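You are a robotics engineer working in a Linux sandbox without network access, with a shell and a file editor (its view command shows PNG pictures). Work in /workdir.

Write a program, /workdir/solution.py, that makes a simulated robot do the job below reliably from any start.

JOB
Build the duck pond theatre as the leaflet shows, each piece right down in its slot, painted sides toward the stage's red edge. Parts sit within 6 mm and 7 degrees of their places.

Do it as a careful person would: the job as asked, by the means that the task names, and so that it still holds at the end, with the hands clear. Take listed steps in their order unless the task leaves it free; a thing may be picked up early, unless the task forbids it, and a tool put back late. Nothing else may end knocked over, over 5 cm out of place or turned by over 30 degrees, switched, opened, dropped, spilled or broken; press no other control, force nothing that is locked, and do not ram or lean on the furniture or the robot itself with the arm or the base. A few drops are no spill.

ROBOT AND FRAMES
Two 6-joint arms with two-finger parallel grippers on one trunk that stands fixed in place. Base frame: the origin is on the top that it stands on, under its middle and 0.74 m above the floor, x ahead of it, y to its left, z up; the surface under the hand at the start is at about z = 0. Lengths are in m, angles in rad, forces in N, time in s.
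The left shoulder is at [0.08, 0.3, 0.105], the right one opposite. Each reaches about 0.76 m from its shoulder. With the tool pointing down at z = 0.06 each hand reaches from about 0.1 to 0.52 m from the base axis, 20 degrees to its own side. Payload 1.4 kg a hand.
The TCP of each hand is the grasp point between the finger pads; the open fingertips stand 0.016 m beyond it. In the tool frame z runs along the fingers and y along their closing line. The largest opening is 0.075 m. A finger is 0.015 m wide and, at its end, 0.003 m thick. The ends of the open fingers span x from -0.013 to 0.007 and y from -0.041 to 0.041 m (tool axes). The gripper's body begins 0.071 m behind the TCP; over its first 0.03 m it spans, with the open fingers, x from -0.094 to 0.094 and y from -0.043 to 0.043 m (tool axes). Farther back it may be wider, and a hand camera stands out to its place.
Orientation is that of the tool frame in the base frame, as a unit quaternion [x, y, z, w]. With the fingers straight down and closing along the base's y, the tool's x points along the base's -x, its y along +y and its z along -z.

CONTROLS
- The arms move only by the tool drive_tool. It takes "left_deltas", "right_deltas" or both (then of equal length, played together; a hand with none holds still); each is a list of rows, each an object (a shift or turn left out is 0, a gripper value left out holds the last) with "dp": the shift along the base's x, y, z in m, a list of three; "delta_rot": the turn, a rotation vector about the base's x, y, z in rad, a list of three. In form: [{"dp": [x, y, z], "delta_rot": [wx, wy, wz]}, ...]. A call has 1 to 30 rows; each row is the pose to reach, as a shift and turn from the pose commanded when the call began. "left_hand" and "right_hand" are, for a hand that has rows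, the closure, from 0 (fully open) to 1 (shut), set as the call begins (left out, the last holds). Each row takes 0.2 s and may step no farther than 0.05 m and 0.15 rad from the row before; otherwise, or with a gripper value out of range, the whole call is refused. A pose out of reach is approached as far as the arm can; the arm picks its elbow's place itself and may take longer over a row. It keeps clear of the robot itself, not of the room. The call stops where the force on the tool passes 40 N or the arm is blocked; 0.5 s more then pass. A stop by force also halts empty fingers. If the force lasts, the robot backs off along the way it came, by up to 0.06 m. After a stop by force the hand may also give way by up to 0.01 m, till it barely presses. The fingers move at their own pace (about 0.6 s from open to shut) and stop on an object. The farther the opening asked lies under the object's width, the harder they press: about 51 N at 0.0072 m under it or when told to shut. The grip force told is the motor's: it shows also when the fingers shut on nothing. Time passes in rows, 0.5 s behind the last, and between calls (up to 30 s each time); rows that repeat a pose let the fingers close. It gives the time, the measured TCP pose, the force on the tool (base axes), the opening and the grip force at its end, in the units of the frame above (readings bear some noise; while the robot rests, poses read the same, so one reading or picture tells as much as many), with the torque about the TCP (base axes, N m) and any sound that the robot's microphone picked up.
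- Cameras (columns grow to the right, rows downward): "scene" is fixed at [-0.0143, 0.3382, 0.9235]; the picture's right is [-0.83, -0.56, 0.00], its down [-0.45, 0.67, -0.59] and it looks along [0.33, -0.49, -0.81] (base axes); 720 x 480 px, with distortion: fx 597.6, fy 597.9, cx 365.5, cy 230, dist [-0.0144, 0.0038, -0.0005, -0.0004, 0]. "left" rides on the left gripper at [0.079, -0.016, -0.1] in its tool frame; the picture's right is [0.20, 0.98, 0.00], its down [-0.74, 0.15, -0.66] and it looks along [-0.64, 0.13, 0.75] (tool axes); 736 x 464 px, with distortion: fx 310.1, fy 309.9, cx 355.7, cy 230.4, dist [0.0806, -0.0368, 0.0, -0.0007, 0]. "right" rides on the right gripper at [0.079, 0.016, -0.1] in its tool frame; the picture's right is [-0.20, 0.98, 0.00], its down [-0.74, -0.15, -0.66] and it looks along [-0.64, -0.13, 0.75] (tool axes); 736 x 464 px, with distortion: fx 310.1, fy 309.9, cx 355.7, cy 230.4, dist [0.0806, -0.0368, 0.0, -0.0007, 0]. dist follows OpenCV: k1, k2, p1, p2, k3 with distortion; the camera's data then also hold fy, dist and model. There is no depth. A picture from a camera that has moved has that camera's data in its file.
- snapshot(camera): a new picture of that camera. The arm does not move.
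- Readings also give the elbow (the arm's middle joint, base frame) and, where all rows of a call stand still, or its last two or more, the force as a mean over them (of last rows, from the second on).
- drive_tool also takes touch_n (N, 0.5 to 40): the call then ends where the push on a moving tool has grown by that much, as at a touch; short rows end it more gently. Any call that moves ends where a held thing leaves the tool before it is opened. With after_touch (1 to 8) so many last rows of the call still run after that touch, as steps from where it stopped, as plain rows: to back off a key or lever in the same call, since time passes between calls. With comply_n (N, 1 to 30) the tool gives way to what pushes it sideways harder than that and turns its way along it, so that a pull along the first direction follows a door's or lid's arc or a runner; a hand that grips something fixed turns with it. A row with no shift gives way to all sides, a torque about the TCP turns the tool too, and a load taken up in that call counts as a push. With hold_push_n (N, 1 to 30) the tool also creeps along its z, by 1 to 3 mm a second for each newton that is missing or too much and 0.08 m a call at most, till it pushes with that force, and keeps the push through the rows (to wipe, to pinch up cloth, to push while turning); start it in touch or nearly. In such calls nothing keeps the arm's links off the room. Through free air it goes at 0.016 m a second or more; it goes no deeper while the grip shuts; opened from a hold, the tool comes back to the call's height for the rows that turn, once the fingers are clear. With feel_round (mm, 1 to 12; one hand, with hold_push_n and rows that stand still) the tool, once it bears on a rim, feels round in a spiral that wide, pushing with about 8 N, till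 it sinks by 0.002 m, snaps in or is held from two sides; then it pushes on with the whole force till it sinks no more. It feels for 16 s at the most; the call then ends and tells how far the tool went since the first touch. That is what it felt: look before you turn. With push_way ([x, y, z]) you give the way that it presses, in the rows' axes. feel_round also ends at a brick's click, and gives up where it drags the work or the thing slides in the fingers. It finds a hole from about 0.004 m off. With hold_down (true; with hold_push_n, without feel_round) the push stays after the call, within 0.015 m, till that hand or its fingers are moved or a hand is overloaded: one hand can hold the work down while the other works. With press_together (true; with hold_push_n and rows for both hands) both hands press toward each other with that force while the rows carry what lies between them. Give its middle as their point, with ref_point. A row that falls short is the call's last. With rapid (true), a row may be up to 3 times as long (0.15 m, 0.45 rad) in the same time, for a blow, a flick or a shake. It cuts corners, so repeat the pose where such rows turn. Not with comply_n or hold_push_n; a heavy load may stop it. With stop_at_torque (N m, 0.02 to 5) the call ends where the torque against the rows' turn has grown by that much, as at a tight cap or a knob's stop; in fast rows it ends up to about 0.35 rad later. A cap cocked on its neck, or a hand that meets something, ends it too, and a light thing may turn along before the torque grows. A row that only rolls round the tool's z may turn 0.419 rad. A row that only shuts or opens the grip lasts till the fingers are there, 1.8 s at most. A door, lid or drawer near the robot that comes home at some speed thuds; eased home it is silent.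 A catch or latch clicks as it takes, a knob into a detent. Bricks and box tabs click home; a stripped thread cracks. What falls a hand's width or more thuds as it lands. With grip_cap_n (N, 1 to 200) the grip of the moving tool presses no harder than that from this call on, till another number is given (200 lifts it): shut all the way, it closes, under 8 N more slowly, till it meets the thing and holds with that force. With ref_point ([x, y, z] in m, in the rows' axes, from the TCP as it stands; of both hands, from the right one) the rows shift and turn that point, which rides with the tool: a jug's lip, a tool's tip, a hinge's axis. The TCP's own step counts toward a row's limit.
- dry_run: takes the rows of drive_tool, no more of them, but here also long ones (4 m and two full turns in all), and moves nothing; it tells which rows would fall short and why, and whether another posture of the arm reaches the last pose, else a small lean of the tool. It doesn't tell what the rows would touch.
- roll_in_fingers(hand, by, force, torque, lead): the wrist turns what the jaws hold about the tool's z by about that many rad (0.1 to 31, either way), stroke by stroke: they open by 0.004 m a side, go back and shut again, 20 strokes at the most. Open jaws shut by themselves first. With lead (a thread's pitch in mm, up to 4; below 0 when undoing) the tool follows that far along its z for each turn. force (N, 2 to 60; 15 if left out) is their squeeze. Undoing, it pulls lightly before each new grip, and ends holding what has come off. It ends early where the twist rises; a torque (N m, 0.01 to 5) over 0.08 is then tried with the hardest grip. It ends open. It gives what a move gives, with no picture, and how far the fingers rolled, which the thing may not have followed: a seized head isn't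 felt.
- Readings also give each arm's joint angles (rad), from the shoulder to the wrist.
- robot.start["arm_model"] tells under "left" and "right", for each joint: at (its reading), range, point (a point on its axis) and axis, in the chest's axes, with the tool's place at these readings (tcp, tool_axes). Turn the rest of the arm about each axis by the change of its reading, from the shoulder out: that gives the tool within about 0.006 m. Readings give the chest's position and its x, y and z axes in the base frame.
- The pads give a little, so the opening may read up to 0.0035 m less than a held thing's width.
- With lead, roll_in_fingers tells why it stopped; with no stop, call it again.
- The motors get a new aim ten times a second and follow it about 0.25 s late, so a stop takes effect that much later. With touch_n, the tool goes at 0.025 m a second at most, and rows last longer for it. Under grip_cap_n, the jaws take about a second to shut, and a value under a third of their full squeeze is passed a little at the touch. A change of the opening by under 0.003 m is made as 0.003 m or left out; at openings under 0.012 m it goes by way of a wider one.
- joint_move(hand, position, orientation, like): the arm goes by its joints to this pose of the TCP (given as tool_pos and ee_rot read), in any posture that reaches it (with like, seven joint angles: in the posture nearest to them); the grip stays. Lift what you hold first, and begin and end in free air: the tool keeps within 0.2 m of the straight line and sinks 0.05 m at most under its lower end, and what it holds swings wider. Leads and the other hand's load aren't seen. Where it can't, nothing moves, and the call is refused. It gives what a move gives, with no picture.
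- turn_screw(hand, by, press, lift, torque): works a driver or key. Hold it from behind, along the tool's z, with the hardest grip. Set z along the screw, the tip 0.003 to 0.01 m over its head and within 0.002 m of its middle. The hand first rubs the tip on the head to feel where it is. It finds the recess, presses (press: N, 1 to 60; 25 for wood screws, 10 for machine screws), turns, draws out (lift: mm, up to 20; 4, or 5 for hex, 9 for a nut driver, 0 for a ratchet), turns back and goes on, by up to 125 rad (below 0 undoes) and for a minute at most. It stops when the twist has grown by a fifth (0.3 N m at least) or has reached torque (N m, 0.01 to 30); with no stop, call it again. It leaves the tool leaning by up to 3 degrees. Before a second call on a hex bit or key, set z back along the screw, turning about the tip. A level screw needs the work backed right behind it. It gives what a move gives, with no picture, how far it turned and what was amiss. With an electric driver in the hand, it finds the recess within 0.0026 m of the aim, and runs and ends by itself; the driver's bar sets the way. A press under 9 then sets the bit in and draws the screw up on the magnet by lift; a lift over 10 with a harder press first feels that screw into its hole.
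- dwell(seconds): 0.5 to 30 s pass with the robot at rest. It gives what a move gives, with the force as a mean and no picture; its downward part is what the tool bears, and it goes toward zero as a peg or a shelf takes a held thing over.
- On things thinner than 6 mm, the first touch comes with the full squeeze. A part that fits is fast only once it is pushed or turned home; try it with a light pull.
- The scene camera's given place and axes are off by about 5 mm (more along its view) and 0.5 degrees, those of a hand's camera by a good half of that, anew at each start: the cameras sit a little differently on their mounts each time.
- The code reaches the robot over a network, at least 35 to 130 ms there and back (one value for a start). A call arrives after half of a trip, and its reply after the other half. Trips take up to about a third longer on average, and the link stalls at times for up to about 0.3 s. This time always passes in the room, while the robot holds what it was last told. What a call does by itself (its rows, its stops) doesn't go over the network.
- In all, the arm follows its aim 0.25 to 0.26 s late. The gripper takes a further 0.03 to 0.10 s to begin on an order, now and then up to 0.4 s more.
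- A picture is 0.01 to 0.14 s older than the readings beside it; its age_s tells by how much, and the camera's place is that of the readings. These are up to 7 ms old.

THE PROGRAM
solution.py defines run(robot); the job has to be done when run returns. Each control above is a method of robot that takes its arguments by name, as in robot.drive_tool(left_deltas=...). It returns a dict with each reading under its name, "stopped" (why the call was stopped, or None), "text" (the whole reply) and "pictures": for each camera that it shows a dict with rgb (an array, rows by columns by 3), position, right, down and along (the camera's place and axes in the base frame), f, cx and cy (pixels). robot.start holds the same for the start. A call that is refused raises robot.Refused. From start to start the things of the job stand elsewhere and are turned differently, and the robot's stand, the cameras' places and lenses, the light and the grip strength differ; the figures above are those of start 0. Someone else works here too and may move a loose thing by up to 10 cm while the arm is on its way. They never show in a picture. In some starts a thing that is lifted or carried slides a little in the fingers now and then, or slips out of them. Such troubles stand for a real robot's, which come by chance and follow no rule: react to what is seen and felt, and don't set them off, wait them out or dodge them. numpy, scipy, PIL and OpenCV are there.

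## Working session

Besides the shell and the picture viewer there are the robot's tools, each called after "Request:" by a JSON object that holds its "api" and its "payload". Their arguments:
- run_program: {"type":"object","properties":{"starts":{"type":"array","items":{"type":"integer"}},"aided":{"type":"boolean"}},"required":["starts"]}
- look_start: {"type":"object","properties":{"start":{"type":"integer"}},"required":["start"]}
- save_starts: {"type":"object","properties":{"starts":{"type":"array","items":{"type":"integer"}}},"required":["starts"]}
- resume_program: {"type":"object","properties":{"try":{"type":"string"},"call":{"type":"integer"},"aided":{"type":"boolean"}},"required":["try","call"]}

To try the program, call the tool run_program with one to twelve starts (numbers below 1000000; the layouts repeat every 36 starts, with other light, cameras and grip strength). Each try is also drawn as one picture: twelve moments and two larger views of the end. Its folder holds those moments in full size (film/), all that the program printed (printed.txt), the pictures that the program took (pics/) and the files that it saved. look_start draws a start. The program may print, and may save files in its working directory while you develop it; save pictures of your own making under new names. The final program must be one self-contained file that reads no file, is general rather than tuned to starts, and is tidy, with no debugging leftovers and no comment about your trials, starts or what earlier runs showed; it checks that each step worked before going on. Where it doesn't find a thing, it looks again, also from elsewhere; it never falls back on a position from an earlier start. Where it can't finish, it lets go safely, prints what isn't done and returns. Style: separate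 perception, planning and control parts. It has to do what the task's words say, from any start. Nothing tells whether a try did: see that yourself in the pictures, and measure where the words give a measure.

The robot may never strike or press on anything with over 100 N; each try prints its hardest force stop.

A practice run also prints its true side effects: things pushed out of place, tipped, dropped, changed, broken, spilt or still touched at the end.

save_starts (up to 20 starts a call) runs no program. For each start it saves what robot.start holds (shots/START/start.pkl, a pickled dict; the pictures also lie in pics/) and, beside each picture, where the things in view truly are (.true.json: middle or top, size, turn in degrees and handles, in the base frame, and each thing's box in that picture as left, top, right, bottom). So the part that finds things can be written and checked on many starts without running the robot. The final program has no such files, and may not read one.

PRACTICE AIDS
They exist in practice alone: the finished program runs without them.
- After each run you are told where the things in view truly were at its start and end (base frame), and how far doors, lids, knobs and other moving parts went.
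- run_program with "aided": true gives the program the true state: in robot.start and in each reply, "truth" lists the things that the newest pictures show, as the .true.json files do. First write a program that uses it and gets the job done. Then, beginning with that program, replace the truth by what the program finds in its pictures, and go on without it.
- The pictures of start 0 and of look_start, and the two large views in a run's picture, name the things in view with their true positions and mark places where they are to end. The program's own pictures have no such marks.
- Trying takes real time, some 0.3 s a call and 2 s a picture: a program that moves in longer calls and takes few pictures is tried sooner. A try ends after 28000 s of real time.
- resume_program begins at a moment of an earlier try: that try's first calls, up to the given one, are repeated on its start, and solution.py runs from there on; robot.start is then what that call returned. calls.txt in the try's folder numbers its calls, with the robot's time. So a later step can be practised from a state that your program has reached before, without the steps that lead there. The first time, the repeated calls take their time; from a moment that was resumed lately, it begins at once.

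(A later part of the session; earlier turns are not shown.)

```bash
cd /workdir; wc -l src/*.py; cat src/p5_belief.py
```

```text
    21 src/p0_head.py
   267 src/p1_geometry.py
   184 src/p2_kit.py
   135 src/p3_robot.py
   284 src/p4_edges.py
   184 src/p4b_finder.py
   154 src/p5_belief.py
   362 src/p6_eyes.py
   534 src/p7_plan.py
   166 src/p8_control.py
   560 src/p9_job.py
  2851 total
# ======================================================================================
# Perception: what is known of the arms' errors and of where things are
# ======================================================================================


def read_joints(reply, hand):
    """The joint angles are told coarsely, so they are refined by the tool's pose. The third of seven is not a joint."""
    chain, q = CHAINS[hand], np.delete(reply[hand + "_joint angles"], 2)
    tool = pose(reply[hand + "_tool_pos"], Rotation.from_quat(reply[hand + "_ee_rot"]).as_matrix())
    rates, noise = chain.rates(q), spread([0.17] * 3, [1] * 3)
    return q + rates.T @ np.linalg.solve(rates @ rates.T + noise, difference(tool, chain.tool(q)))


class Belief:
    """A Kalman filter over named blocks of six numbers: joint errors, or small steps from an anchoring pose."""
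    DRIFT = np.array([0.0012, 0.0009, 0.0012, 0.002, 0.002, 0.003])
    FLEX, PLAY = (0, 0.0008, 0.0012, 0.007, 0.013, 0), (0.002, 0, 0, 0.001, 0.001, 0)

    def __init__(self):
        self.blocks, self.anchors, self.carriers = {}, {}, {}
        self.state, self.covariance = np.zeros(0), np.zeros((0, 0))
        self.readings, self.ways, self.gaps = {}, {hand: np.zeros(6) for hand in HANDS}, {}
        for hand, chain in CHAINS.items():
            self.reset((hand, "foot"), spread([0.004] * 3, [0.015] * 3), pose(chain.foot))
            self.reset((hand, "mount"), spread([0.0025] * 3, [0.0045] * 3), chain.mount)
            self.reset((hand, "zero"), spread(0.008, 0.01, 0.01, 0.03, 0.04, 0.04))
            self.reset((hand, "flex"), spread(0, 0.0004, 0.0005, 0.003, 0.005, 0), values=self.FLEX)
            self.reset((hand, "play"), spread(0.001, 0, 0, 0.0015, 0.0015, 0.001), values=self.PLAY)
            self.reset((hand, "drift"), spread(self.DRIFT))

    def reset(self, name, covariance, anchor=None, carrier=None, values=0):
        if name not in self.blocks:
            self.blocks[name] = slice(len(self.state), len(self.state) + 6)
            self.state, self.covariance = np.pad(self.state, (0, 6)), np.pad(self.covariance, (0, 6))
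        block = self.blocks[name]
        self.covariance[block] = self.covariance[:, block] = 0
        self.state[block], self.covariance[block, block] = values, covariance
        self.anchors[name], self.carriers[name] = anchor, carrier

    def loosen(self, name, covariance):
        self.covariance[self.blocks[name], self.blocks[name]] += covariance

    def renew(self, name, covariance):
        """Keeps a thing's pose, but with this doubt in place of what was learnt."""
        self.reset(name, covariance, self[name], self.carriers[name])

    def doubt(self, name):
        return self.covariance[self.blocks[name], self.blocks[name]]

    def __getitem__(self, name):
        values = self.state[self.blocks[name]]
        return values if self.anchors[name] is None else nudged(self.anchors[name], values)

    def note(self, reply):
        for hand in HANDS:
            self.read(hand, read_joints(reply, hand), reply[hand + "_finger_gap"])

    def read(self, hand, joints, gap):
        """Takes in new readings; the part of the joints' errors that follows no rule fades as the arm moves."""
        moved = joints - self.readings.get(hand, joints)
        self.readings[hand], self.gaps[hand] = joints, gap
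        self.ways[hand] = np.clip(self.ways[hand] + moved / 0.002, -1, 1)
        kept = np.exp(-np.linalg.norm(moved) / 0.6)
        block = self.blocks[hand, "drift"]
        self.state[block] *= kept
        self.covariance[block] *= kept
        self.covariance[:, block] *= kept
        self.loosen((hand, "drift"), spread(self.DRIFT) * (1 - kept ** 2))

    def shake(self, hand, ways, shaken):
        """Joints that have swung to and fro are anywhere in their play."""
        self.ways[hand] = ways
        self.loosen((hand, "drift"), spread(0.0008 * shaken))

    def joint_errors(self, hand, joints, ways):
        """True joint angles less those read, for joints that last moved the given ways."""
        load = CHAINS[hand].load(joints)
        slack = np.where(np.isin(np.arange(6), (0, 5)), -ways, np.tanh(load / 0.05))
        return self[hand, "zero"] + self[hand, "drift"] + self[hand, "flex"] * load + self[hand, "play"] * slack

    def joints(self, hand):
        return self.readings[hand] + self.joint_errors(hand, self.readings[hand], self.ways[hand])

    def stand(self, hand):
        """The frame that an arm's chain is given in, in the board's frame."""
        return inverse(self["board"]) @ self[hand, "foot"] @ pose(-CHAINS[hand].foot)

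    def tool(self, hand):
        return self.stand(hand) @ CHAINS[hand].tool(self.joints(hand))

    def frame(self, carrier):
        """The frame that a piece's pose is kept in: that of a hand, of another thing or else of the board."""
        return self.tool(carrier) if carrier in HANDS else self.where(carrier) if carrier else np.eye(4)

    def lineage(self, name):
        """The name, that of its carrier, that of the carrier's carrier, and so on."""
        return [name] + self.lineage(self.carriers.get(name)) if name else []

    def where(self, name):
        """The pose of a camera, the stage or a piece in the board's frame."""
        if name in HANDS:
            return self.tool(name) @ self[name, "mount"]
        if name == "scene":
            return inverse(self["board"]) @ self[name]
        return self.frame(self.carriers[name]) @ self[name]

    def _rates(self, function, *names):
        """How a pose that depends on the board and on these hands and things changes with the state."""
        blocks = [block for key, block in self.blocks.items() if key == "board" or key in names or key[0] in names]
        here, rates = function(), np.zeros((6, len(self.state)))
        for index in np.r_[tuple(blocks)]:
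            if self.covariance[index, index] > 0:
                self.state[index] += 1e-6
                rates[:, index] = difference(function(), here) / 1e-6
                self.state[index] -= 1e-6
        return rates

    def rates(self, names):
        return np.vstack([self._rates(lambda: self.where(name), *self.lineage(name)) for name in names])

    def absorb(self, rates, prior, steps, posterior):
        """Takes in a fit that began with the prior covariance and ended at these steps with the posterior one."""
        gain = self.covariance @ rates.T @ np.linalg.pinv(prior, rcond=1e-13, hermitian=True)
        self.state += gain @ steps
        self.covariance -= gain @ (prior - posterior) @ gain.T
        self.covariance = (self.covariance + self.covariance.T) / 2

    def hand_over(self, name, carrier):
        """From now on the piece moves with this carrier."""
        def relative():
            return inverse(self.frame(carrier)) @ self.where(name)

        block, change = self.blocks[name], np.eye(len(self.state))
        change[block] = self._rates(relative, *self.lineage(name), *self.lineage(carrier))
        self.anchors[name], self.carriers[name], self.state[block] = relative(), carrier, 0
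        self.covariance = change @ self.covariance @ change.T

    def lay_flat(self, name, point, normal):
        """A piece that hangs free in a hand has this plane of it midway between the pads."""
        grip, block = self[name], self.blocks[name]
        across, spot = grip[:3, :3] @ normal, carry(inverse(grip), PINCH)
        axes = turn(np.cross(across, (0, np.sign(across[1]), 0))) @ grip[:3, :3]
        spot -= (spot - point) @ normal * normal
        self.anchors[name], self.state[block] = pose(PINCH - axes @ spot, axes), 0
        bound = np.r_[block][[1, 3, 5]]
        self.covariance[bound] = self.covariance[:, bound] = 0
        self.let_slip(name, spread(0.0002, 0.0002, 0.0002, 0.006, 0.004, 0.006))

    def slip(self, name, covariance):
        """The covariance of a held piece's step, given that about the pinch in the tool's axes."""
        return swung(covariance, self[name][:3, 3] - PINCH)

    def let_slip(self, name, covariance):
        self.loosen(name, self.slip(name, covariance))
```

```bash
cd /workdir; cat src/p9_job.py
```

```text
# ======================================================================================
# The job
# ======================================================================================


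class Builder:
    PARKED = np.array([-0.75, -0.35, 1.45, 1.1, 1.57, 0.0])
    MOST_STEPS = 24
    ROUGHLY = np.diag([1, 1, 0.5, 0.05, 0.05, 0.05])
    FEELERS = np.array([(0, 0), (0, 0), (1, 0), (-1, 0), (0, 1.3), (0, -1.3)]) * MM
    # For the left hand, and mirrored for the right: at which spot of the board, from which side, from how far.
    FIRST_LOOKS = (((0.03, 0.12), (-0.3, 0.2), 0.33), ((0, 0), (0, 1), 0.25), ((0.03, 0.2), (-0.8, -0.3), 0.25))

    def __init__(self, robot):
        self.robot, self.world = robot, World()
        self.belief, self.eyes = self.world.belief, Eyes(robot, self.world)
        self.arms = {hand: Arm(robot, hand, self.belief) for hand in HANDS}
        self.rng, self.misses = np.random.default_rng(1), collections.Counter()

    # Moving about

    def space(self, hand, **options):
        held = self.world.held_by(hand)
        return Space(self.world, hand, self.arms[hand].gap, held, held and self.belief[held.name], **options)

    def nearest_empty_hand(self, y):
        hands = [hand for hand in HANDS if not self.world.held_by(hand)]
        return min(hands, key=lambda hand: abs(self.belief.stand(hand)[1, 3] + CHAINS[hand].foot[1] - y))

    def go(self, hand, q):
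        if q is None or np.isnan(q).any():
            raise Trouble("the %s arm does not reach" % hand)
        arm, space = self.arms[hand], self.space(hand)
        path = Router(space, self.belief.joints(hand), q, self.rng).route()
        if path is None:
            raise Trouble("no free path for the %s arm" % hand)
        arm.travel(space, path)
        if arm.adrift and space.clearance(q[None])[0] > 0.02:
            arm.anchor()

    def park(self, hand):
        if np.abs(self.belief.joints(hand) - self.PARKED).max() > 0.15:
            self.go(hand, self.PARKED)

    def withdraw(self, hand, space):
        """Draws open fingers off what is between them."""
        arm, space.LEAST_MARGIN = self.arms[hand], 0.01
        out = space.way_out(arm.tool)[0]
        arm.glide(shifted(arm.tool, -0.035 * arm.tool[:3, 2] if out is None else out))

    # Looking

    def look(self, camera, *pieces):
        """Looks again where the stage is not as it should be, for the arm may still have been swinging.
        A hand sees what it holds edge on, so the other one is asked when that seems to have slid."""
        board, stage, held = self.world.board, self.world.stage, self.world.held_by(camera)
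        for _ in range(3):
            view = self.eyes.view(camera)
            sight = self.eyes.examine(view, *pieces)
            if held in view.jolts:
                self.belief.loosen(held.name, self.world.jolt(held))
                self.look(other(camera), *pieces)
            if sight.get(stage, sight.get(board, True)):
                return sight
            SAY("fixture missed", sight.get(board), sight.get(stage))
            self.belief.note(self.robot.dwell(seconds=0.5))
        if stage in sight:
            stage.lost = True
            raise Trouble("the stage is not where it was")
        return sight

    def watch(self, hand, points, facing, pieces=(), space=None, **options):
        """Moves a hand to where it sees the points, and looks."""
        self.go(hand, choose_view(self.world, space or self.space(hand), hand, points, facing, self.rng, **options))
        return self.look(hand, *pieces)

    def survey(self, hand, pieces, distance=0.24):
        """Looks at the theatre from one side to see how these pieces stand. Tells of each whether it was there."""
        self.park(other(hand))
        points = np.vstack([piece.outline(40 // len(pieces) + 3) for piece in pieces])
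        self.watch(hand, points, (-0.9, -CHAINS[hand].side, 1), distance=distance, room=0.03)
        view, sight = self.eyes.last_view, {}
        for piece in pieces:
            self.belief.renew(piece.name, World.IN_SLOT if piece.part.hangs else World.TIPPED)
        for piece in pieces:
            joined = self.world.bearers(piece) + self.world.riders(piece)
            sight[piece] = self.eyes.examine(view, piece, *joined).get(piece)
        SAY("survey", *["%s:%s/%.0f" % (p.name[:8], sight[p], 1000 * turn_vector(self.belief[p.name])[1]) for p in pieces])
        return sight

    def verify(self, piece):
        """Surveys a built-in piece closely from both sides; it is lost if it should show and does not."""
        sights = [self.survey(hand, [piece], 0.18)[piece] for hand in HANDS]
        piece.lost = False in sights and True not in sights

    def review(self, hand, pieces):
        for piece, seen in self.survey(hand, pieces).items():
            if seen is False:
                self.verify(piece)

    def locate(self, thing, views=()):
        """Finds a thing wherever it is: from above, then where it seems to be or last was, then all over the table,
        till it is plain in two pictures of the hands' cameras and the last one has changed nothing."""
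        patch = np.array(list(itertools.product((-0.07, 0, 0.07), (-0.1, 0, 0.1), [0.01])))
        table = itertools.product((0.14, -0.04, -0.2), (-0.25, 0, 0.25), [0])
        spots = itertools.cycle([thing.middle * (1, 1, 0), *table])
        views, size = collections.deque(views, 7), np.linalg.norm(thing.shape.high - thing.shape.low)
        if thing.lost and not views:
            for hand in HANDS:
                self.park(hand)
            views.append(self.eyes.view("scene"))
            self.eyes.examine(views[0])
        for side in np.resize((0.7, -0.7, 0), 14):
            before, plain = thing.outline(40), self.eyes.find(views, thing) if views else []
            SAY("locate", thing.name, len(views), len(plain), thing.middle * 1000, turn_vector(thing.pose) * 57.3)
            if sum(view.camera in HANDS for view in plain) >= 2 and np.abs(thing.outline(40) - before).max() < 0.004:
                return
            points = patch + next(spots) if thing.lost else thing.outline(40)
            hand = self.nearest_empty_hand(points[:, 1].mean() + 0.2 * side)
            self.park(other(hand))
            distance = 0.26 if thing.lost else np.clip(size, 0.17, 0.26)
            self.watch(hand, points, (-0.7, side, 1), distance=distance, room=0.03)
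            views.append(self.eyes.last_view)
        thing.lost = True
        raise Trouble("the %s is not to be found" % thing.name)

    def find_kit(self):
        """Finds the board and parks the arms. Where the fixed camera does not show it, the hands look from above."""
        found = self.eyes.find_board("scene")
        for hand, arm in self.arms.items():
            arm.anchor()
            self.eyes.calibrate_mount(hand)
            arm.glide(shifted(arm.tool, 0.03 * UP), 0.02)
            self.park(hand)
        for hand in HANDS:
            if not found:
                spots = self.world.stage.outline(20)
                self.go(hand, choose_view(self.world, self.space(hand), hand, spots, UP, self.rng, 0.36, 0.039))
                found = self.eyes.find_board(hand)
                self.park(hand)
        if not found:
            raise Trouble("the kit is not in sight")

    def prepare(self):
        """Finds the board and the leaflet, learns the errors of the arms and cameras, and finds what lies loose."""
        self.find_kit()
        staged, views = self.look("scene").get(self.world.stage), [self.eyes.last_view]
        self.eyes.find(views, self.world.leaflet)
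        if not staged:
            self.locate(self.world.stage)
        for hand, arm in self.arms.items():
            side = -CHAINS[hand].side
            for (x, y), (u, v), distance in self.FIRST_LOOKS:
                spots = np.array(list(itertools.product((-0.08, 0, 0.08), (-0.1, 0, 0.1), [0.03]))) + (x, side * y, 0)
                self.watch(hand, spots, (u, side * v, 1), distance=distance, room=0.039)
                views.append(self.eyes.last_view)
                if arm.gap > 0.05:
                    arm.grip(0.014, 5)
                    self.eyes.calibrate_mount(hand)
            self.park(hand)
        self.eyes.find(views, self.world.leaflet)
        SAY("leaflet", self.world.leaflet.lost, self.world.leaflet.pose[:3, 3] * 1000)
        for piece in filter(self.world.is_loose, self.world.pieces.values()):
            self.locate(piece, views)

    def feel(self, piece):
        """Makes sure by the gap between the fingers that the piece is still there."""
        hand = self.world.holder(piece)
        if self.arms[hand].gap < 0.0015:
            self.world.suppose(piece, pose(piece.middle * (1, 1, 0), piece.rests[0]), 0.05)
            piece.lost = True
            raise Trouble("the %s has slipped out of the %s hand" % (piece.name, hand))

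    def watch_held(self, piece, facing, heading):
        """Looks at a held piece with the other hand's camera; at its seat too, if it heads there by these angles."""
        hand = other(self.world.holder(piece))
        space, points = self.space(hand), self.world.landmarks(piece) if heading else piece.outline(40)
        for q in heading:
            space.beside(q)
        distance = max(0.15, 0.75 * np.ptp(points, axis=0).max())
        near = (piece, *self.world.bearers(piece))
        return self.watch(hand, points, piece.pose[:3, :3] @ facing, near, space, distance=distance).get(piece)

    def check_grip(self, piece, heading=()):
        """Finds how the piece sits in its hand now."""
        for slide, facing in ((0.006, (-1, 0, 0.5)), (0.012, (-1, 0, 1.2)), (0.015, (1, 0, 1))):
            self.feel(piece)
            self.belief.let_slip(piece.name, spread(slide, 0, slide, 0, 10 * slide, 0))
            seen = self.watch_held(piece, facing, heading)
            if seen or (slide > 0.01 and self.eyes.find_swung(self.eyes.last_view, piece)):
                self.look(self.world.holder(piece), piece, *self.world.bearers(piece))
                return
        raise Trouble("the %s is not to be seen in the hand" % piece.name)

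    def look_both(self, piece):
        """Tells whether the piece is where it is thought to be, or None if neither camera can tell.
        The camera of a hand that holds it has the worse view."""
        near = (piece, *self.world.bearers(piece))
        hands = sorted(HANDS, key=lambda hand: hand == self.world.holder(piece))
        sights = [self.look(hand, *near).get(piece) for hand in hands]
        return next((seen for seen in sights if seen is not None), None)

    # Taking

    def reach(self, piece, grasp):
        """Brings the open fingers round the piece; round the edges of a lying one, down to what it lies on.
        From so near a piece may match poorly, so one that was found again twice from afar is trusted."""
        hand, arm = grasp.hand, self.arms[grasp.hand]
        SAY("grasp", piece.name, grasp.hand, grasp.tool[:3, 2], carry(grasp.tool, PINCH) * 1000, grasp.width)
        if abs(arm.gap - grasp.open_gap) > 0.0025:
            arm.grip(grasp.open_gap)
        space, planned = self.space(hand), piece.pose
        space.LEAST_MARGIN = 0.02
        out = space.way_out(planned @ grasp.tool)[0]
        if out is None:
            raise Trouble("no way for the fingers to the %s" % piece.name)
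        self.go(hand, space.solve(shifted(planned @ grasp.tool, out)))
        missing = self.look(hand, piece).get(piece) is False and self.misses[piece] < 2
        self.misses[piece] = self.misses[piece] + 1 if missing else 0
        if missing or np.linalg.norm(piece.pose[:3, 3] - planned[:3, 3]) > 0.012:
            piece.lost = missing and not self.world.holder(piece)
            raise Trouble("the %s is not where it was" % piece.name)
        weights = np.diag([0.5, 1, 0.5, 0.03, 0.03, 0.03]) @ np.kron(np.eye(2), arm.tool[:3, :3].T)
        arm.settle(shifted(grasp.aim(piece.pose, planned), out), weights, 0.002, 2)
        arm.glide(grasp.aim(piece.pose, planned))
        self.look(hand, piece)
        arm.settle(grasp.aim(piece.pose, planned), weights, 0.0012, 3)
        if not grasp.by_faces:
            arm.glide(shifted(arm.tool, -(self.space(hand, without=[piece]).depth(arm.tool) + 0.006) * UP), 0.002)

    def close_on(self, piece, grasp):
        arm = self.arms[grasp.hand]
        self.reach(piece, grasp)
        arm.grip(0, 6 if grasp.by_faces else 9, 200 if grasp.by_faces else 20)
        SAY("shut", difference(arm.tool, piece.pose @ grasp.tool), arm.gap, grasp.width)
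        if abs(arm.gap + 0.001 - grasp.width) > (0.003 if grasp.by_faces else 0.008) or arm.gap < 0.0015:
            raise Trouble("the fingers have missed the %s" % piece.name)

    def steady(self, piece):
        """Stands a piece that leans in its slot upright, between fingers that all but close."""
        grasp = choose_steadying(self.world, piece)
        if grasp is None:
            raise Trouble("no way to stand the %s upright" % piece.name)
        arm = self.arms[grasp.hand]
        self.park(other(grasp.hand))
        self.reach(piece, grasp)
        arm.grip(grasp.width + 0.002, 6)
        arm.grip(grasp.open_gap - 0.01)
        self.belief.reset(piece.name, World.TIPPED, piece.part.seat, "stage")
        self.withdraw(grasp.hand, self.space(grasp.hand))

    def shove(self, piece, grasp, shift):
        """Pushes a lying piece sideways with one of the open fingers."""
        arm, slack = self.arms[grasp.hand], 0.9 * Grasp.OPENING * unit(shift)
        self.park(other(grasp.hand))
        self.reach(piece, grasp)
        arm.glide(shifted(arm.tool, shift + slack - 0.005 * UP), 0.002)
        SAY("shoved", difference(arm.tool, piece.pose @ grasp.tool), shift * 1000)
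        self.world.suppose(piece, shifted(piece.pose, shift), 0.005)
        arm.glide(shifted(arm.tool, 0.03 * UP - slack))

    def drag(self, piece, grasp, shift):
        """Draws a lying piece along by its edges, and lets go."""
        arm = self.arms[grasp.hand]
        self.park(other(grasp.hand))
        self.close_on(piece, grasp)
        arm.glide(shifted(arm.tool, 0.002 * UP), 0.002)
        arm.glide(shifted(arm.tool, shift), 0.005)
        arm.grip(grasp.open_gap, 6)
        self.world.suppose(piece, shifted(piece.pose, shift), 0.005)
        self.withdraw(grasp.hand, self.space(grasp.hand))

    def take(self, piece, grasp):
        arm = self.arms[grasp.hand]
        self.park(other(grasp.hand))
        self.close_on(piece, grasp)
        self.belief.loosen(piece.name, World.IN_SLOT)
        self.belief.hand_over(piece.name, grasp.hand)
        lifted = shifted(arm.tool, (piece.part.gate + 0.008) * UP)
        arm.glide(lifted, 0.003)
        if arm.tool[2, 3] < lifted[2, 3] - 0.003:
            arm.glide(shifted(lifted, 0.002 * UP), 0.003)
        self.belief.loosen("board", spread(0.0002, 0.0002, 0, 0, 0, 0.0005))
        self.belief.lay_flat(piece.name, *grasp.plane)
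        if not grasp.by_faces:
            self.belief.let_slip(piece.name, spread(0.002, 0.001, 0.003, 0.06, 0.04, 0.06))
        self.belief.let_slip(piece.name, spread(0.002, 0, 0.002, 0, 0.02, 0))
        self.feel(piece)
        self.look(grasp.hand, piece)
        SAY("grip", difference(self.belief[piece.name], inverse(grasp.tool)))

    def pass_on(self, piece, grasp):
        giver = self.arms[other(grasp.hand)]
        self.park(grasp.hand)
        self.go(giver.hand, grasp.offer)
        self.check_grip(piece)
        self.close_on(piece, grasp)
        self.feel(piece)
        self.belief.hand_over(piece.name, grasp.hand)
        giver.grip(giver.gap + Grasp.OPENING + 0.001)
        self.belief.lay_flat(piece.name, *grasp.plane)
        self.withdraw(giver.hand, self.space(giver.hand))
        self.park(giver.hand)

    # Setting in

    def tool_for(self, piece, height, offset=0.0, seat=None):
        seat = self.world.goal(piece) if seat is None else seat
        return seat @ piece.part.way_in(height, offset) @ inverse(self.belief[piece.name])

    def bring(self, piece):
        """Carries the piece to the roomiest height from which it can sink straight to its seat.
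        Tells some joint angles on the way down."""
        hand, part = self.world.holder(piece), piece.part
        space, yielding = self.space(hand, alone=True), self.space(hand, alone=True).near_seat(piece)
        space.LEAST_MARGIN = yielding.LEAST_MARGIN = 0.02
        heights = part.gate + np.arange(0.006, 0.06, 0.004)
        q = space.solve(np.array([self.tool_for(piece, height, part.offset) for height in heights]))
        passable = np.minimum.accumulate(yielding.clearance(q)) > -0.002
        room = np.where(passable, np.minimum(space.clearance(q), 0.022), -1)
        self.park(other(hand))
        self.go(hand, q[np.argmax(room - 1e-4 * np.arange(len(q)))])
        return [angles for angles in (q[0], space.solve(self.tool_for(piece, 0))) if np.isfinite(angles).all()]

    def look_in_hand(self, piece, slip):
        """Looks with both cameras at a held piece that may have slid this far, and at what is to bear it."""
        self.feel(piece)
        self.belief.let_slip(piece.name, spread(np.array([1, 0.12, 1, 3, 10, 3]) * slip))
        for bearer in self.world.bearers(piece):
            self.belief.loosen(bearer.name, World.TIPPED / 4 if piece.part.hangs else 400 * slip * World.IN_SLOT)
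        return self.look_both(piece)

    def line_up(self, piece, feeler):
        """Sets the piece's tip on the arc that leads through its gate. Tells how far the shoulder has to turn."""
        arm, part = self.arms[self.world.holder(piece)], piece.part
        tip = pose((0, 0, -part.gate))
        for trims in range(9):
            point = self.belief[piece.name] @ tip
            rate = arm.rates(point)[:, 1]
            way = rate / -rate[2]
            entry = shifted(self.world.goal(piece) @ part.way_in(part.gate - 0.001, part.offset) @ tip, (*feeler, 0))
            aim = nudged(entry, -0.006 * way)
            miss = difference(arm.tool @ point, aim)
            weights = np.diag([1, 0.8, 0.25 if miss[2] < 0 else 0.1, max(0.02, 0.3 * part.span),
                               0.028 if part.lean[0] else 0.015, max(0.015, part.span)])
            weights[:, 2] += weights @ (way * (1, 1, 0, 1, 1, 1))
            if np.linalg.norm(weights @ miss) < 0.0006 + 0.00005 * trims or trims == 8:
                SAY("lined", miss, trims, way * MM ** 0)
                return max(miss[2] + 0.011, 0.005) / -rate[2]
            arm.trim(aim, weights, point)
            self.look(arm.hand, piece, *self.world.bearers(piece))

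    def pass_gate(self, piece, heading):
        """Lines the piece up over its gate and lets it plunge through. Where it catches, lifts it and aims anew,
        also with a look from the side."""
        arm, gate, offset = self.arms[self.world.holder(piece)], piece.part.gate, piece.part.offset
        for attempt, feeler in enumerate(self.FEELERS):
            arm.settle(self.tool_for(piece, gate + 0.006, offset), self.ROUGHLY, 0.004, 1)
            if attempt == 1:
                self.belief.let_slip(piece.name, spread(0.001, 0.0002, 0.001, 0.005, 0.01, 0.003))
                self.look(other(arm.hand), piece, *self.world.bearers(piece))
                self.watch_held(piece, (-1, CHAINS[arm.hand].side, 0.7), heading)
            if not self.look_in_hand(piece, 0.001):
                raise Trouble("the %s has moved in the fingers" % piece.name)
            arm.plunge(self.line_up(piece, feeler))
            SAY("plunged", self.world.offsets(piece).ravel(), attempt)
            if self.world.height(piece) > gate - 0.0035:
                arm.glide(self.tool_for(piece, gate - 0.007, offset), 0.003)
                SAY("pushed", self.world.offsets(piece).ravel())
            self.belief.loosen("stage", World.BRUSHED)
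            if self.world.height(piece) < gate - 0.0035:
                return
            arm.glide(shifted(arm.tool, 0.007 * UP), 0.003)
            for bearer in self.world.bearers(piece):
                doubt = World.TIPPED if piece.part.hangs else World.IN_SLOT
                self.belief.reset(bearer.name, doubt, bearer.part.seat, "stage")
        raise Trouble("the %s does not go in" % piece.name)

    def hook_on(self, piece):
        """Brings the piece's front up to its bearer, so that the hook passes behind that on the way down."""
        arm, ready = self.arms[self.world.holder(piece)], False
        for press in np.array([0.3, 0.3, 0.8, 0.5, 1.2, 0.5, 1.5, 0.5]) * MM:
            arm.glide(self.tool_for(piece, 0.0105 if ready else 0.018, press), 0.002)
            self.look_in_hand(piece, 0.0005)
            SAY("hook", ready, self.world.standoff(piece) * 1000, self.world.height(piece) * 1000, turn_vector(self.world.bearers(piece)[0].pose)[1])
            if self.world.standoff(piece) < -0.006:
                break
            if self.world.height(piece) < 0.0135:
                return
            ready = self.world.standoff(piece) > -0.0011
        raise Trouble("the %s does not hook on" % piece.name)

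    def sink_in_notch(self, piece):
        """Lets a hooked piece plunge into its notch. It is never lifted far, for its hook would draw the bearer out."""
        arm, lean = self.arms[self.world.holder(piece)], piece.part.lean[0]
        for attempt, feeler in enumerate(np.array([0, 0, 1, -1, 1.8, -1.8]) * MM):
            seat = pose(self.world.leaning(piece, lean)[:3, 3], self.world.goal(piece)[:3, :3])
            if attempt or np.linalg.norm((self.tool_for(piece, 0.0105, 0, seat) - arm.tool)[:3, 3]) > 0.004:
                arm.glide(self.tool_for(piece, 0.0105, 0, seat), 0.002)
            self.look_in_hand(piece, 0.0015)
            if self.world.standoff(piece) < -0.0045:
                raise Trouble("the %s's hook is not behind its bearer" % piece.name)
            for _ in range(3):
                point, offsets = self.belief[piece.name], self.world.offsets(piece).mean(0)
                rate = arm.rates(point)[:, 1]
                miss = offsets[1] - (offsets[2] - NOTCH_DEPTH * MM) * rate[1] / rate[2] - feeler
                SAY("notch", offsets * 1000, miss * 1000, turn_vector(piece.pose)[1], turn_vector(self.world.bearers(piece)[0].pose)[1])
                if abs(miss) < 0.0005:
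                    break
                arm.trim(shifted(arm.tool @ point, (0, -miss, 0)), np.diag([0.3, 1, 0.4, 0.02, 0.02, 0.01]), point)
                self.look(arm.hand, piece, *self.world.bearers(piece))
            arm.plunge(max(self.world.height(piece) + 0.001, 0.005) / -rate[2])
            SAY("plunged", self.world.offsets(piece).ravel(), attempt)
            if self.world.height(piece) < 0.0055:
                return

    def set_in(self, piece):
        hand, bearers = self.world.holder(piece), self.world.bearers(piece)
        arm = self.arms[hand]
        heading = self.bring(piece)
        self.check_grip(piece, heading)
        if not can_set_in(self.world, piece):
            return
        self.pass_gate(piece, heading)
        if piece.part.hangs:
            self.hook_on(piece)
            self.sink_in_notch(piece)
            upright = shifted(self.world.leaning(piece, 0.005), self.world.offsets(piece).mean(0) * (0, 1, 0))
            arm.glide(upright @ inverse(self.belief[piece.name]), 0.002)
            self.belief.reset(bearers[0].name, World.TIPPED, bearers[0].part.seat, "stage")
        else:
            arm.glide(self.tool_for(piece, 0), 0.003)
        seen = self.look_in_hand(piece, 0.002)
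        SAY("sunk", self.world.offsets(piece).ravel(), seen, turn_vector(piece.pose)[1])
        if piece.part.hangs:
            home = self.world.standoff(piece) > -0.0045
        else:
            home = self.world.is_seated(piece, piece.part.gate - 0.003)
        if seen is False or not home:
            raise Trouble("the %s is not down in its seat" % piece.name)
        self.belief.hand_over(piece.name, piece.part.carrier)
        arm.grip(thickness(piece) + Grasp.RELEASE)
        self.withdraw(hand, self.space(hand).near_seat(piece))
        self.belief.loosen("stage", World.BRUSHED)
        self.belief.loosen(piece.name, spread(0.001, 0.001, 0.003, 0.02, 0.03, 0.01))
        for bearer in bearers:
            self.belief.loosen(bearer.name, World.IN_SLOT)
        self.look_both(piece)
        SAY("left", self.world.offsets(piece).ravel(), turn_vector(piece.pose)[1])
        self.review(other(hand), self.world.touchy(piece))

    def put_down(self, piece):
        """Lays a piece that cannot be built in on the table."""
        hand = self.world.holder(piece)
        arm, space = self.arms[hand], self.space(hand)
        tool = choose_rest(space, self.rng)
        self.go(hand, None if tool is None else space.solve(tool))
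        arm.glide(shifted(tool, -0.022 * UP), 0.003)
        self.belief.hand_over(piece.name, None)
        arm.grip(arm.gap + 0.03, 6)
        self.withdraw(hand, self.space(hand))

    # The whole

    def come_clear(self):
        """After a step has failed: lifts what is held out of its slot and draws empty hands back."""
        for arm in self.arms.values():
            arm.back_off()
        for hand, arm in sorted(self.arms.items(), key=lambda item: bool(self.world.held_by(item[0]))):
            space = self.space(hand)
            space.LEAST_MARGIN = 0
            if self.world.held_by(hand):
                room = space.clearance(space.line(arm.tool, 0.04 * UP))
                arm.glide(shifted(arm.tool, 0.004 * np.argmax(np.minimum(room, 0.006)) * UP), 0.003)
            elif space.clearance(self.belief.joints(hand)[None])[0] < 0.006:
                arm.grip(arm.gap + 0.006)
                self.withdraw(hand, self.space(hand))

    def attempt(self, step, *arguments, tries=1):
        """Does a step, and comes clear each time that it fails or has no solution. Tells whether it worked."""
        for _ in range(tries):
            try:
                step(*arguments)
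                return True
            except (Trouble, self.robot.Refused, ValueError) as trouble:
                print("A step failed:", trouble)
                if step != self.come_clear:
                    self.attempt(self.come_clear, tries=2)
        return False

    def pick_up(self, piece):
        """Takes a piece. One that has to be taken by its edges may first be slid for a better hold."""
        grasp = choose_grasp(self.world, piece, self.rng)
        if self.world.is_loose(piece) and not (grasp and (grasp.by_faces or bites_well(self.world, piece, grasp))):
            if shove := choose_shove(self.world, piece, self.rng):
                return self.shove(piece, *shove)
        if grasp is None:
            raise Trouble("no way to grasp the %s" % piece.name)
        shift = None if grasp.by_faces else choose_drag(self.world, piece, grasp)
        return self.take(piece, grasp) if shift is None else self.drag(piece, grasp, shift)

    def change_hands(self, piece):
        """Where the other hand finds no way to take the piece, looks at it anew, and at last lays it down."""
        for _ in range(3):
            if grasp := choose_grasp(self.world, piece, self.rng):
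                return self.pass_on(piece, grasp)
            self.check_grip(piece)
        return self.put_down(piece)

    def advance(self, piece):
        """Does the next thing that the piece needs."""
        world = self.world
        if world.stage.lost:
            self.locate(world.stage)
        if world.holder(piece):
            self.feel(piece)
            return self.set_in(piece) if can_set_in(world, piece) else self.change_hands(piece)
        if world.is_built_in(piece):
            self.verify(piece)
        if piece.lost or world.is_loose(piece):
            self.locate(piece)
        if world.is_done(piece):
            return None
        if world.is_built_in(piece) and world.is_seated(piece):
            leaner = world.bearers(piece)[0] if piece.part.hangs else piece
            self.steady(leaner)
            return self.review(self.rng.choice(HANDS), world.touchy(leaner))
        return self.pick_up(piece)

    def inspect(self):
        for hand in HANDS:
            self.review(hand, list(filter(self.world.is_built_in, self.world.pieces.values())))

    def build(self):
        """Builds the pieces in, and mends what a last look from both sides finds amiss."""
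        steps = collections.Counter()
        while unfinished := self.world.unfinished():
            piece = unfinished[0]
            steps[piece] += 1
            if steps[piece] > self.MOST_STEPS:
                return
            STEP(self, piece)
            self.attempt(self.advance, piece)
            if not self.world.unfinished():
                self.attempt(self.inspect, tries=2)

    def finish(self):
        for piece in filter(self.world.holder, self.world.pieces.values()):
            self.put_down(piece)
        for hand in HANDS:
            self.park(hand)


def run(robot):
    builder = Builder(robot)
    if builder.attempt(builder.prepare, tries=3):
        builder.build()
    builder.attempt(builder.finish, tries=3)
    unfinished = [piece.name for piece in builder.world.unfinished()]
    print("Not done: " + ", ".join(unfinished) if unfinished else "The theatre is built.")
```

```bash
cd /workdir; cat src/p6_eyes.py
```

```text
# ======================================================================================
# Perception: the world as seen
# ======================================================================================


class Thing(Body):
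    """A loose body, known to the belief by its name. Left to itself it rests with one of these leans."""

    def __init__(self, name, shape, leans, part=None):
        super().__init__(shape, np.eye(4))
        self.name, self.part, self.rests, self.lost = name, part, about(1, leans), False

    @property
    def middle(self):
        return carry(self.pose, (self.shape.low + self.shape.high) / 2)

    def outline(self, count):
        """So many points on its edges, in the board's frame."""
        return carry(self.pose, self.shape.some(count))


class World:
    """The board, the stage, the pieces and the room, in the board's frame."""
    IN_SLOT = spread(0.0002, 0.0005, 0.0002, 0.003, 0.012, 0.008)
    TIPPED = spread(0.0002, 0.0005, 0.0004, 0.003, 0.04, 0.008)
    BRUSHED = spread(0.0006, 0.0006, 0, 0, 0, 0.004)

    def __init__(self):
        self.belief, kit = Belief(), kit_list()
        self.board, self.trunk = Body(board_shape(), np.eye(4)), Body(trunk_shape(), np.eye(4))
        self.rooms = {lost: Body(room_shape(lost), np.eye(4)) for lost in (False, True)}
        self.stage = Thing("stage", stage_shape(kit), [0])
        self.leaflet = Thing("leaflet", leaflet_shape(), [LEAFLET_LEAN])
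        self.pieces = {part.name: Thing(part.name, part.shape, [np.pi / 2, -np.pi / 2] + [0] * part.stands, part)
                       for part in kit}
        self.things = [self.stage, self.leaflet, *self.pieces.values()]
        self.belief.reset("stage", 4 * self.BRUSHED, np.eye(4))
        self.belief.reset("leaflet", self.BRUSHED, pose((0.24, 0, 0), self.leaflet.rests[0]))
        self.leaflet.lost = True
        for part in kit:
            self.belief.reset(part.name, self.IN_SLOT + (4 * self.BRUSHED if part.rests_on else 0), part.rack)

    def update(self):
        self.trunk.pose = inverse(self.belief["board"])
        for thing in self.things:
            thing.pose = self.belief.where(thing.name)

    def bodies(self):
        self.update()
        return [self.board] + [thing for thing in self.things if not thing.lost]

    def obstacles(self):
        """A lost thing counts where it was last thought to be."""
        self.update()
        return [self.rooms[self.leaflet.lost], self.trunk, self.board] + self.things

    def is_loose(self, thing):
        """Whether it is neither held nor in a slot."""
        racked = (thing.part and not thing.part.stands
                  and (np.abs(difference(thing.pose, thing.part.rack)) < [0.008] * 3 + [0.15] * 3).all())
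        return not racked and self.belief.carriers[thing.name] is None

    def vagueness(self, thing, shift):
        """The covariance of a loose thing whose points are about so far off."""
        size, tilts = np.linalg.norm(thing.shape.high - thing.shape.low), thing.part is not None
        levers = np.linalg.norm((thing.shape.high - thing.shape.low) * (1 - np.eye(3)), axis=1)
        turns = spread(0, 0, 0, *(2 * shift / levers))
        axes = block_diag(np.eye(3), thing.pose[:3, :3])
        covariance = spread(shift, shift, 0.4 * shift * tilts, 0, 0, 2 * shift / size) + tilts * axes @ turns @ axes.T
        return swung(covariance, thing.pose[:3, 3] - thing.middle)

    def is_built_in(self, body):
        return body in self.pieces.values() and not body.lost and "stage" in self.belief.lineage(body.name)

    def touchy(self, piece):
        """The piece and those built in that tip at a touch."""
        return [each for each in self.pieces.values()
                if self.is_built_in(each) and (each is piece or each.shape.high[2] > 0.1 or each.part.rests_on)]

    def leaning(self, piece, lean):
        """The piece's seat when it, or what bears it, leans forward by this angle in the stage."""
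        foot = pose((piece.part.seat[0, 3], 0, STAGE_TOP * MM))
        return self.belief.where("stage") @ foot @ pose(rotation=about(1, -lean)) @ inverse(foot) @ piece.part.seat

    def giving_way(self, body, piece, play):
        """The body as it stands once a hand at the piece's seat has brushed it aside in its slot."""
        side = np.sign(piece.part.seat[0, 3] - body.part.seat[0, 3]) if self.is_built_in(body) else 0
        return Body(body.shape, self.leaning(body, side * play)) if side else body

    def holder(self, piece):
        return self.belief.carriers[piece.name] if self.belief.carriers[piece.name] in HANDS else None

    def is_pinched(self, piece):
        """Whether a hand holds it by its faces."""
        return self.holder(piece) and abs(self.belief[piece.name][1, 0]) > 0.7

    def held_by(self, hand):
        return next((piece for piece in self.pieces.values() if self.holder(piece) == hand), None)

    def bearers(self, piece):
        return [self.pieces[name] for name in piece.part.rests_on]

    def riders(self, piece):
        return [rider for rider in self.pieces.values()
                if self.belief.carriers[rider.name] == piece.name and not rider.lost]

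    def goal(self, piece):
        """Where the piece belongs, given how the stage and the pieces that are to bear it stand now."""
        seat = piece.part.seat
        goal, bearers = self.belief.where("stage") @ seat, self.bearers(piece)
        places = [self.belief.where(bearer.name) @ inverse(bearer.part.seat) for bearer in bearers]
        if len(bearers) == 1:
            return pose((*(places[0] @ seat)[:2, 3], goal[2, 3]), goal[:3, :3])
        if len(bearers) == 2:
            ends = [carry(place, (*bearer.part.seat[:2, 3], seat[2, 3])) for place, bearer in zip(places, bearers)]
            across = ends[0] - ends[1]
            return pose((*np.mean(ends, 0)[:2], goal[2, 3]), about(2, np.arctan2(-across[0], across[1])))
        return goal

    def usual_places(self, thing):
        if thing is self.leaflet:
            return [pose((0.235, y, 0), thing.rests[0]) for y in np.arange(-0.12, 0.121, 0.02)]
        return [thing.pose] + ([thing.part.rack, self.goal(thing)] if thing.part else [])

    def suppose(self, thing, frame, doubt):
        """Takes a thing to be at a pose in the board's frame; a loose one within about this distance."""
        self.belief.reset(thing.name, self.TIPPED, frame)
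        if thing.part and self.is_seated(thing):
            carrier = thing.part.carrier
            self.belief.reset(thing.name, self.TIPPED, inverse(self.belief.frame(carrier)) @ frame, carrier)
        self.update()
        if self.is_loose(thing):
            self.belief.renew(thing.name, self.vagueness(thing, doubt))

    def offsets(self, piece):
        """How far the two ends of the piece's tabs are from where they belong."""
        ends = np.array([(0, 1, 0), (0, -1, 0)]) * piece.part.span
        return carry(self.belief.where(piece.name), ends) - carry(self.goal(piece), ends)

    def standoff(self, piece):
        """How far a piece that is to hang on its bearer is behind that, at the tip of its hook."""
        on_bearer = inverse(self.belief.where(piece.part.rests_on[0])) @ self.belief.where(piece.name)
        return carry(on_bearer, (0, 0, -HOOK_LENGTH * MM))[0]

    def landmarks(self, piece):
        """What a camera should see while the piece goes in: the piece here and in its seat, and the ends of that."""
        span, drop = piece.part.span, 0.03 * bool(piece.part.rests_on)
        across, heights = np.add.outer((-span, span), (-0.005, 0.005)).ravel(), np.array([2, 4, 6, 8]) * MM - drop
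        ends = itertools.product([-0.012], across, heights)
        return np.vstack([piece.outline(15), carry(self.goal(piece), np.vstack([piece.shape.some(20), *ends]))])

    def height(self, piece):
        return self.offsets(piece)[:, 2].max()

    def is_seated(self, piece, height=0.002):
        slant = np.linalg.norm(difference(self.belief.where(piece.name), self.goal(piece))[3:])
        return (np.abs(self.offsets(piece)) < (0.003, 0.003, height)).all() and slant < 0.11

    def overhang(self, piece):
        """How far leaning has taken the middle of a seated piece from its place."""
        middle = (piece.shape.low + piece.shape.high) / 2
        return abs(carry(inverse(self.leaning(piece, 0)) @ self.belief.where(piece.name), middle)[0] - middle[0])

    def is_done(self, piece):
        return self.is_built_in(piece) and self.is_seated(piece) and self.overhang(piece) < 0.0048

    def unfinished(self):
        """The pieces that are not yet right: a held one first, then in the leaflet's order."""
        self.update()
        pieces = [piece for piece in self.pieces.values() if not self.is_done(piece)]
        return sorted(pieces, key=lambda piece: not self.holder(piece))

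    def jolt(self, thing):
        """The covariance of the jump that a thing makes when it slides in the fingers or is knocked."""
        if self.holder(thing):
            return self.belief.slip(thing.name, spread(0.005, 0, 0.005, 0, 0.07, 0))
        if self.is_loose(thing):
            return self.vagueness(thing, 0.005)
        return spread(0.0005, 0.001, 0.004, 0.04, 0.03, 0.01)

    def arm_balls(self, hand, q=None, gap=None):
        """The balls that fill an arm, as it stands or at other joint angles."""
        q = self.belief.joints(hand) if q is None else q
        return carry(self.belief.stand(hand), CHAINS[hand].balls(q, gap or self.belief.gaps[hand]))

    def read_balls(self, hand, q, gap=None):
        """The same balls in the base frame, where the robot takes them to be from its readings."""
        return CHAINS[hand].balls(q - self.belief.joint_errors(hand, q, np.zeros(6)), gap or self.belief.gaps[hand])


Finding = collections.namedtuple("Finding", "merit pose plain")


class Eyes:
    """Takes pictures and corrects the belief by them."""
    CAMERA_NOISE = spread([0.0001] * 3, [0.0007] * 3)
    PIECE_NOISE = spread([0.00008] * 3, [0.0008] * 3)
    FAIR, LEAD = 0.45, 4

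    def __init__(self, robot, world):
        self.robot, self.world, self.belief = robot, world, world.belief
        self.rng, self.last_view = np.random.default_rng(0), None

    def view(self, camera):
        view = View(self.robot.snapshot(camera=camera)["pictures"][camera])
        view.camera, view.jolts, self.last_view = camera, {}, view
        return view

    def place(self, view):
        """Gives the view its camera's pose and marks what the arms hide."""
        view.pose, view.fingers = self.belief.where(view.camera), []
        view.cover[:] = np.inf
        for hand, chain in CHAINS.items():
            solid = np.ones(len(chain.radii), bool)
            if view.camera != "scene":
                solid[:len(chain.hand)] = chain.hand[:, 2] < (-0.05 if hand == view.camera else -0.04)
                view.fingers += finger_bodies(self.belief.tool(hand), self.belief.gaps[hand])
            balls = self.world.arm_balls(hand)
            solid &= np.linalg.norm(balls - view.pose[:3, 3], axis=1) > chain.radii + 0.03
            view.cover_with(balls[solid], chain.radii[solid] + (0.005 if hand == view.camera else 0.008))

    def fit(self, view, targets, jolts):
        """Fits the targets to a view, allowing that some of them have made jumps of these sizes."""
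        self.place(view)
        scene, things = self.world.bodies(), [target for target in targets if target is not self.world.board]
        rates = self.belief.rates([view.camera] + [thing.name for thing in things])
        covariance = self.belief.covariance.copy()
        for thing, size in jolts.items():
            block = self.belief.blocks[thing.name]
            covariance[block, block] += size ** 2 * self.world.jolt(thing)
        prior = rates @ covariance @ rates.T + block_diag(self.CAMERA_NOISE, *[self.PIECE_NOISE] * len(things))
        fit = Fit([view], targets, scene, [view, *things], prior)
        fit.hunt(self.rng)
        fit.refine()
        fit.evidence, fit.supports = (covariance, rates, prior), {target: fit.support(target) for target in targets}
        fit.leads = {target: fit.lead(target) for target in targets}
        fit.merit = sum((count * share + 6) / (count + 12) for count, share in fit.supports.values())
        for thing in jolts:
            cost = 0.05 + 4 / (fit.supports[thing][0] + 12) if self.world.holder(thing) else 0.2
            fit.merit -= cost if fit.leads[thing] > self.LEAD else np.inf
        fit.jolts = jolts
        REPORT(fit, 0)
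        return fit

    def best_fit(self, view, targets):
        """The plain fit, or one in which targets that fit poorly have jumped, if they fit well then."""
        best = self.fit(view, targets, {})
        for target, size in itertools.product(sorted(targets, key=best.leads.get), (1, 2.5)):
            count, share = best.supports[target]
            loose = target is not self.world.board
            enough = 60 if target is self.world.stage else 20
            good = 0.85 if loose and self.world.holder(target) else 0.68
            if count > enough and share < good:
                jolts = {**best.jolts, target: size} if loose else best.jolts
                best = max(best, self.fit(view, targets, jolts), key=lambda fit: fit.merit)
        best.jolts and SAY("jolted", *[thing.name for thing in best.jolts])
        return best

    def take_in(self, fit):
        self.belief.covariance, fit.views[0].jolts = fit.evidence[0], fit.jolts
        self.belief.absorb(*fit.evidence[1:], fit.root @ fit.state, fit.covariance())
        self.world.update()

    def examine(self, view, *things):
        """Corrects the belief by a picture, unless the camera itself seems out of place.
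        Tells of each thing that shows clearly enough whether it was there."""
        board, stage = self.world.board, self.world.stage
        targets, sight = list(dict.fromkeys([board] + [stage] * (not stage.lost) + list(things))), {}
        while targets:
            best = self.best_fit(view, targets)
            seen = [target for target in targets if best.leads[target] > self.LEAD]
            anchored = board in seen or (stage in seen and stage not in best.jolts)
            if (board in sight or stage in sight) and not anchored:
                break
            missed = [target for target in targets if best.leads[target] < -self.LEAD * (8 if target is stage else 1)]
            if not missed:
                if seen:
                    self.take_in(best)
                sight.update(dict.fromkeys(seen, True))
                break
            worst = min(missed, key=lambda target: best.supports[target][1])
            sight[worst] = False
            targets.remove(worst)
        self.place(view)
        self.world.update()
        return sight

    def find(self, views, thing):
        """Looks for a thing all over some pictures and at its usual places. Tells those in which it is plain."""
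        def trial(frame, doubt):
            world.suppose(thing, frame, doubt)
            rates = self.belief.rates([thing.name])
            prior = rates @ self.belief.covariance @ rates.T + self.PIECE_NOISE
            fit = Fit(views, [thing], scene + [thing], [thing], prior)
            fit.hunt(self.rng)
            count, share = fit.refine().support()
            colours = finder.score(thing.pose[None])[0] if finder else 1
            SAY("proposal", thing.name, count, share, colours, thing.middle * 1000, turn_vector(thing.pose) * 57.3)
            plain = [view for view in views if fit.lead(view=view) > self.LEAD]
            return Finding(count * (share - self.FAIR) * np.clip(colours / 0.08, 0, 1), thing.pose, plain)

        world, last, thing.lost = self.world, thing.pose, True
        scene = [body for body in world.bodies() if not (thing is world.stage and world.is_built_in(body))]
        ground = Ground([world.board, world.stage][:1 + bool(thing.part)])
        finder = None if thing is world.leaflet else Finder(views, thing.shape, scene, ground, self.rng)
        proposals = finder.proposals(thing.rests, 0.06 * bool(thing.part), 4) if finder else []
        guesses = itertools.product(world.usual_places(thing) + proposals, (0.003, 0.007))
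        best = max(itertools.starmap(trial, guesses), key=lambda finding: finding.merit)
        for doubt in (0.002, 0.004) * 3:
            best = max(best, trial(best.pose, doubt), key=lambda finding: finding.merit)
        thing.lost = best.merit < self.LEAD
        world.suppose(thing, last if thing.lost else best.pose, 0.002)
        return [] if thing.lost else best.plain

    def find_swung(self, view, piece):
        """Looks for a held piece at all the angles that it may have swung to. Tells whether it was there."""
        def trial(angle):
            self.belief.reset(piece.name, World.IN_SLOT, pose(PINCH, about(1, angle)) @ pose(-PINCH) @ grip, hand)
            self.belief.let_slip(piece.name, spread(0.006, 0.001, 0.006, 0.04, 0.1, 0.04))
            return self.fit(view, [self.world.board, piece], {}).leads[piece]

        hand, grip = self.world.holder(piece), self.belief[piece.name]
        lead, angle = max((trial(angle), angle) for angle in np.linspace(-3, 3, 41))
        trial(angle if lead > self.LEAD else 0)
        SAY("swung", lead, angle)
        return self.examine(view, piece).get(piece)

    def calibrate_mount(self, hand):
        """Finds where the camera sits on the hand from the outline of the fingers."""
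        view, name = self.view(hand), (hand, "mount")
        fingers, chain = finger_bodies(np.eye(4), self.belief.gaps[hand]), CHAINS[hand]
        prior = self.belief.doubt(name) + 4 * self.CAMERA_NOISE
        best = None
        for _ in range(3):
            view.pose = self.belief[name]
            rear = chain.hand[:, 2] < -0.04
            view.cover_with(chain.hand_balls(self.belief.gaps[hand])[rear][:-7], chain.hand[rear, 3][:-7] + 0.01)
            fit = Fit([view], fingers, fingers, [view], prior)
            fit.hunt(self.rng)
            fit.refine()
            if best is None or fit.support()[1] > best.support()[1]:
                best = fit
            if best.support()[1] > 0.8:
                break
        REPORT(best, 0)
        if best.support()[1] > 0.55:
            rates = np.eye(len(self.belief.state))[self.belief.blocks[name]]
            self.belief.absorb(rates, prior, best.root @ best.state, best.covariance())
        return best.support()[1] > 0.55

    def find_board(self, camera):
        """Finds the board anywhere on the table: by its colours in the pictures of all cameras, then by its edges
        in the picture of this one."""
        views = {name: self.view(name) for name in ("scene", *HANDS)}
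        self.belief.reset("scene", spread([0.006] * 3, [0.009] * 3), views["scene"].told)
        self.belief.reset("board", np.zeros((6, 6)), np.eye(4))
        for view in views.values():
            self.place(view)
        frame = Ground([self.world.board, self.world.stage]).seek(views.values())
        SAY("board", frame[:3, 3] * 1000, turn_vector(frame)[2])
        self.belief.reset("board", spread(0.01, 0.01, 0.002, 0, 0, 0.025), frame)
        return self.examine(views[camera]).get(self.world.board, False)
```

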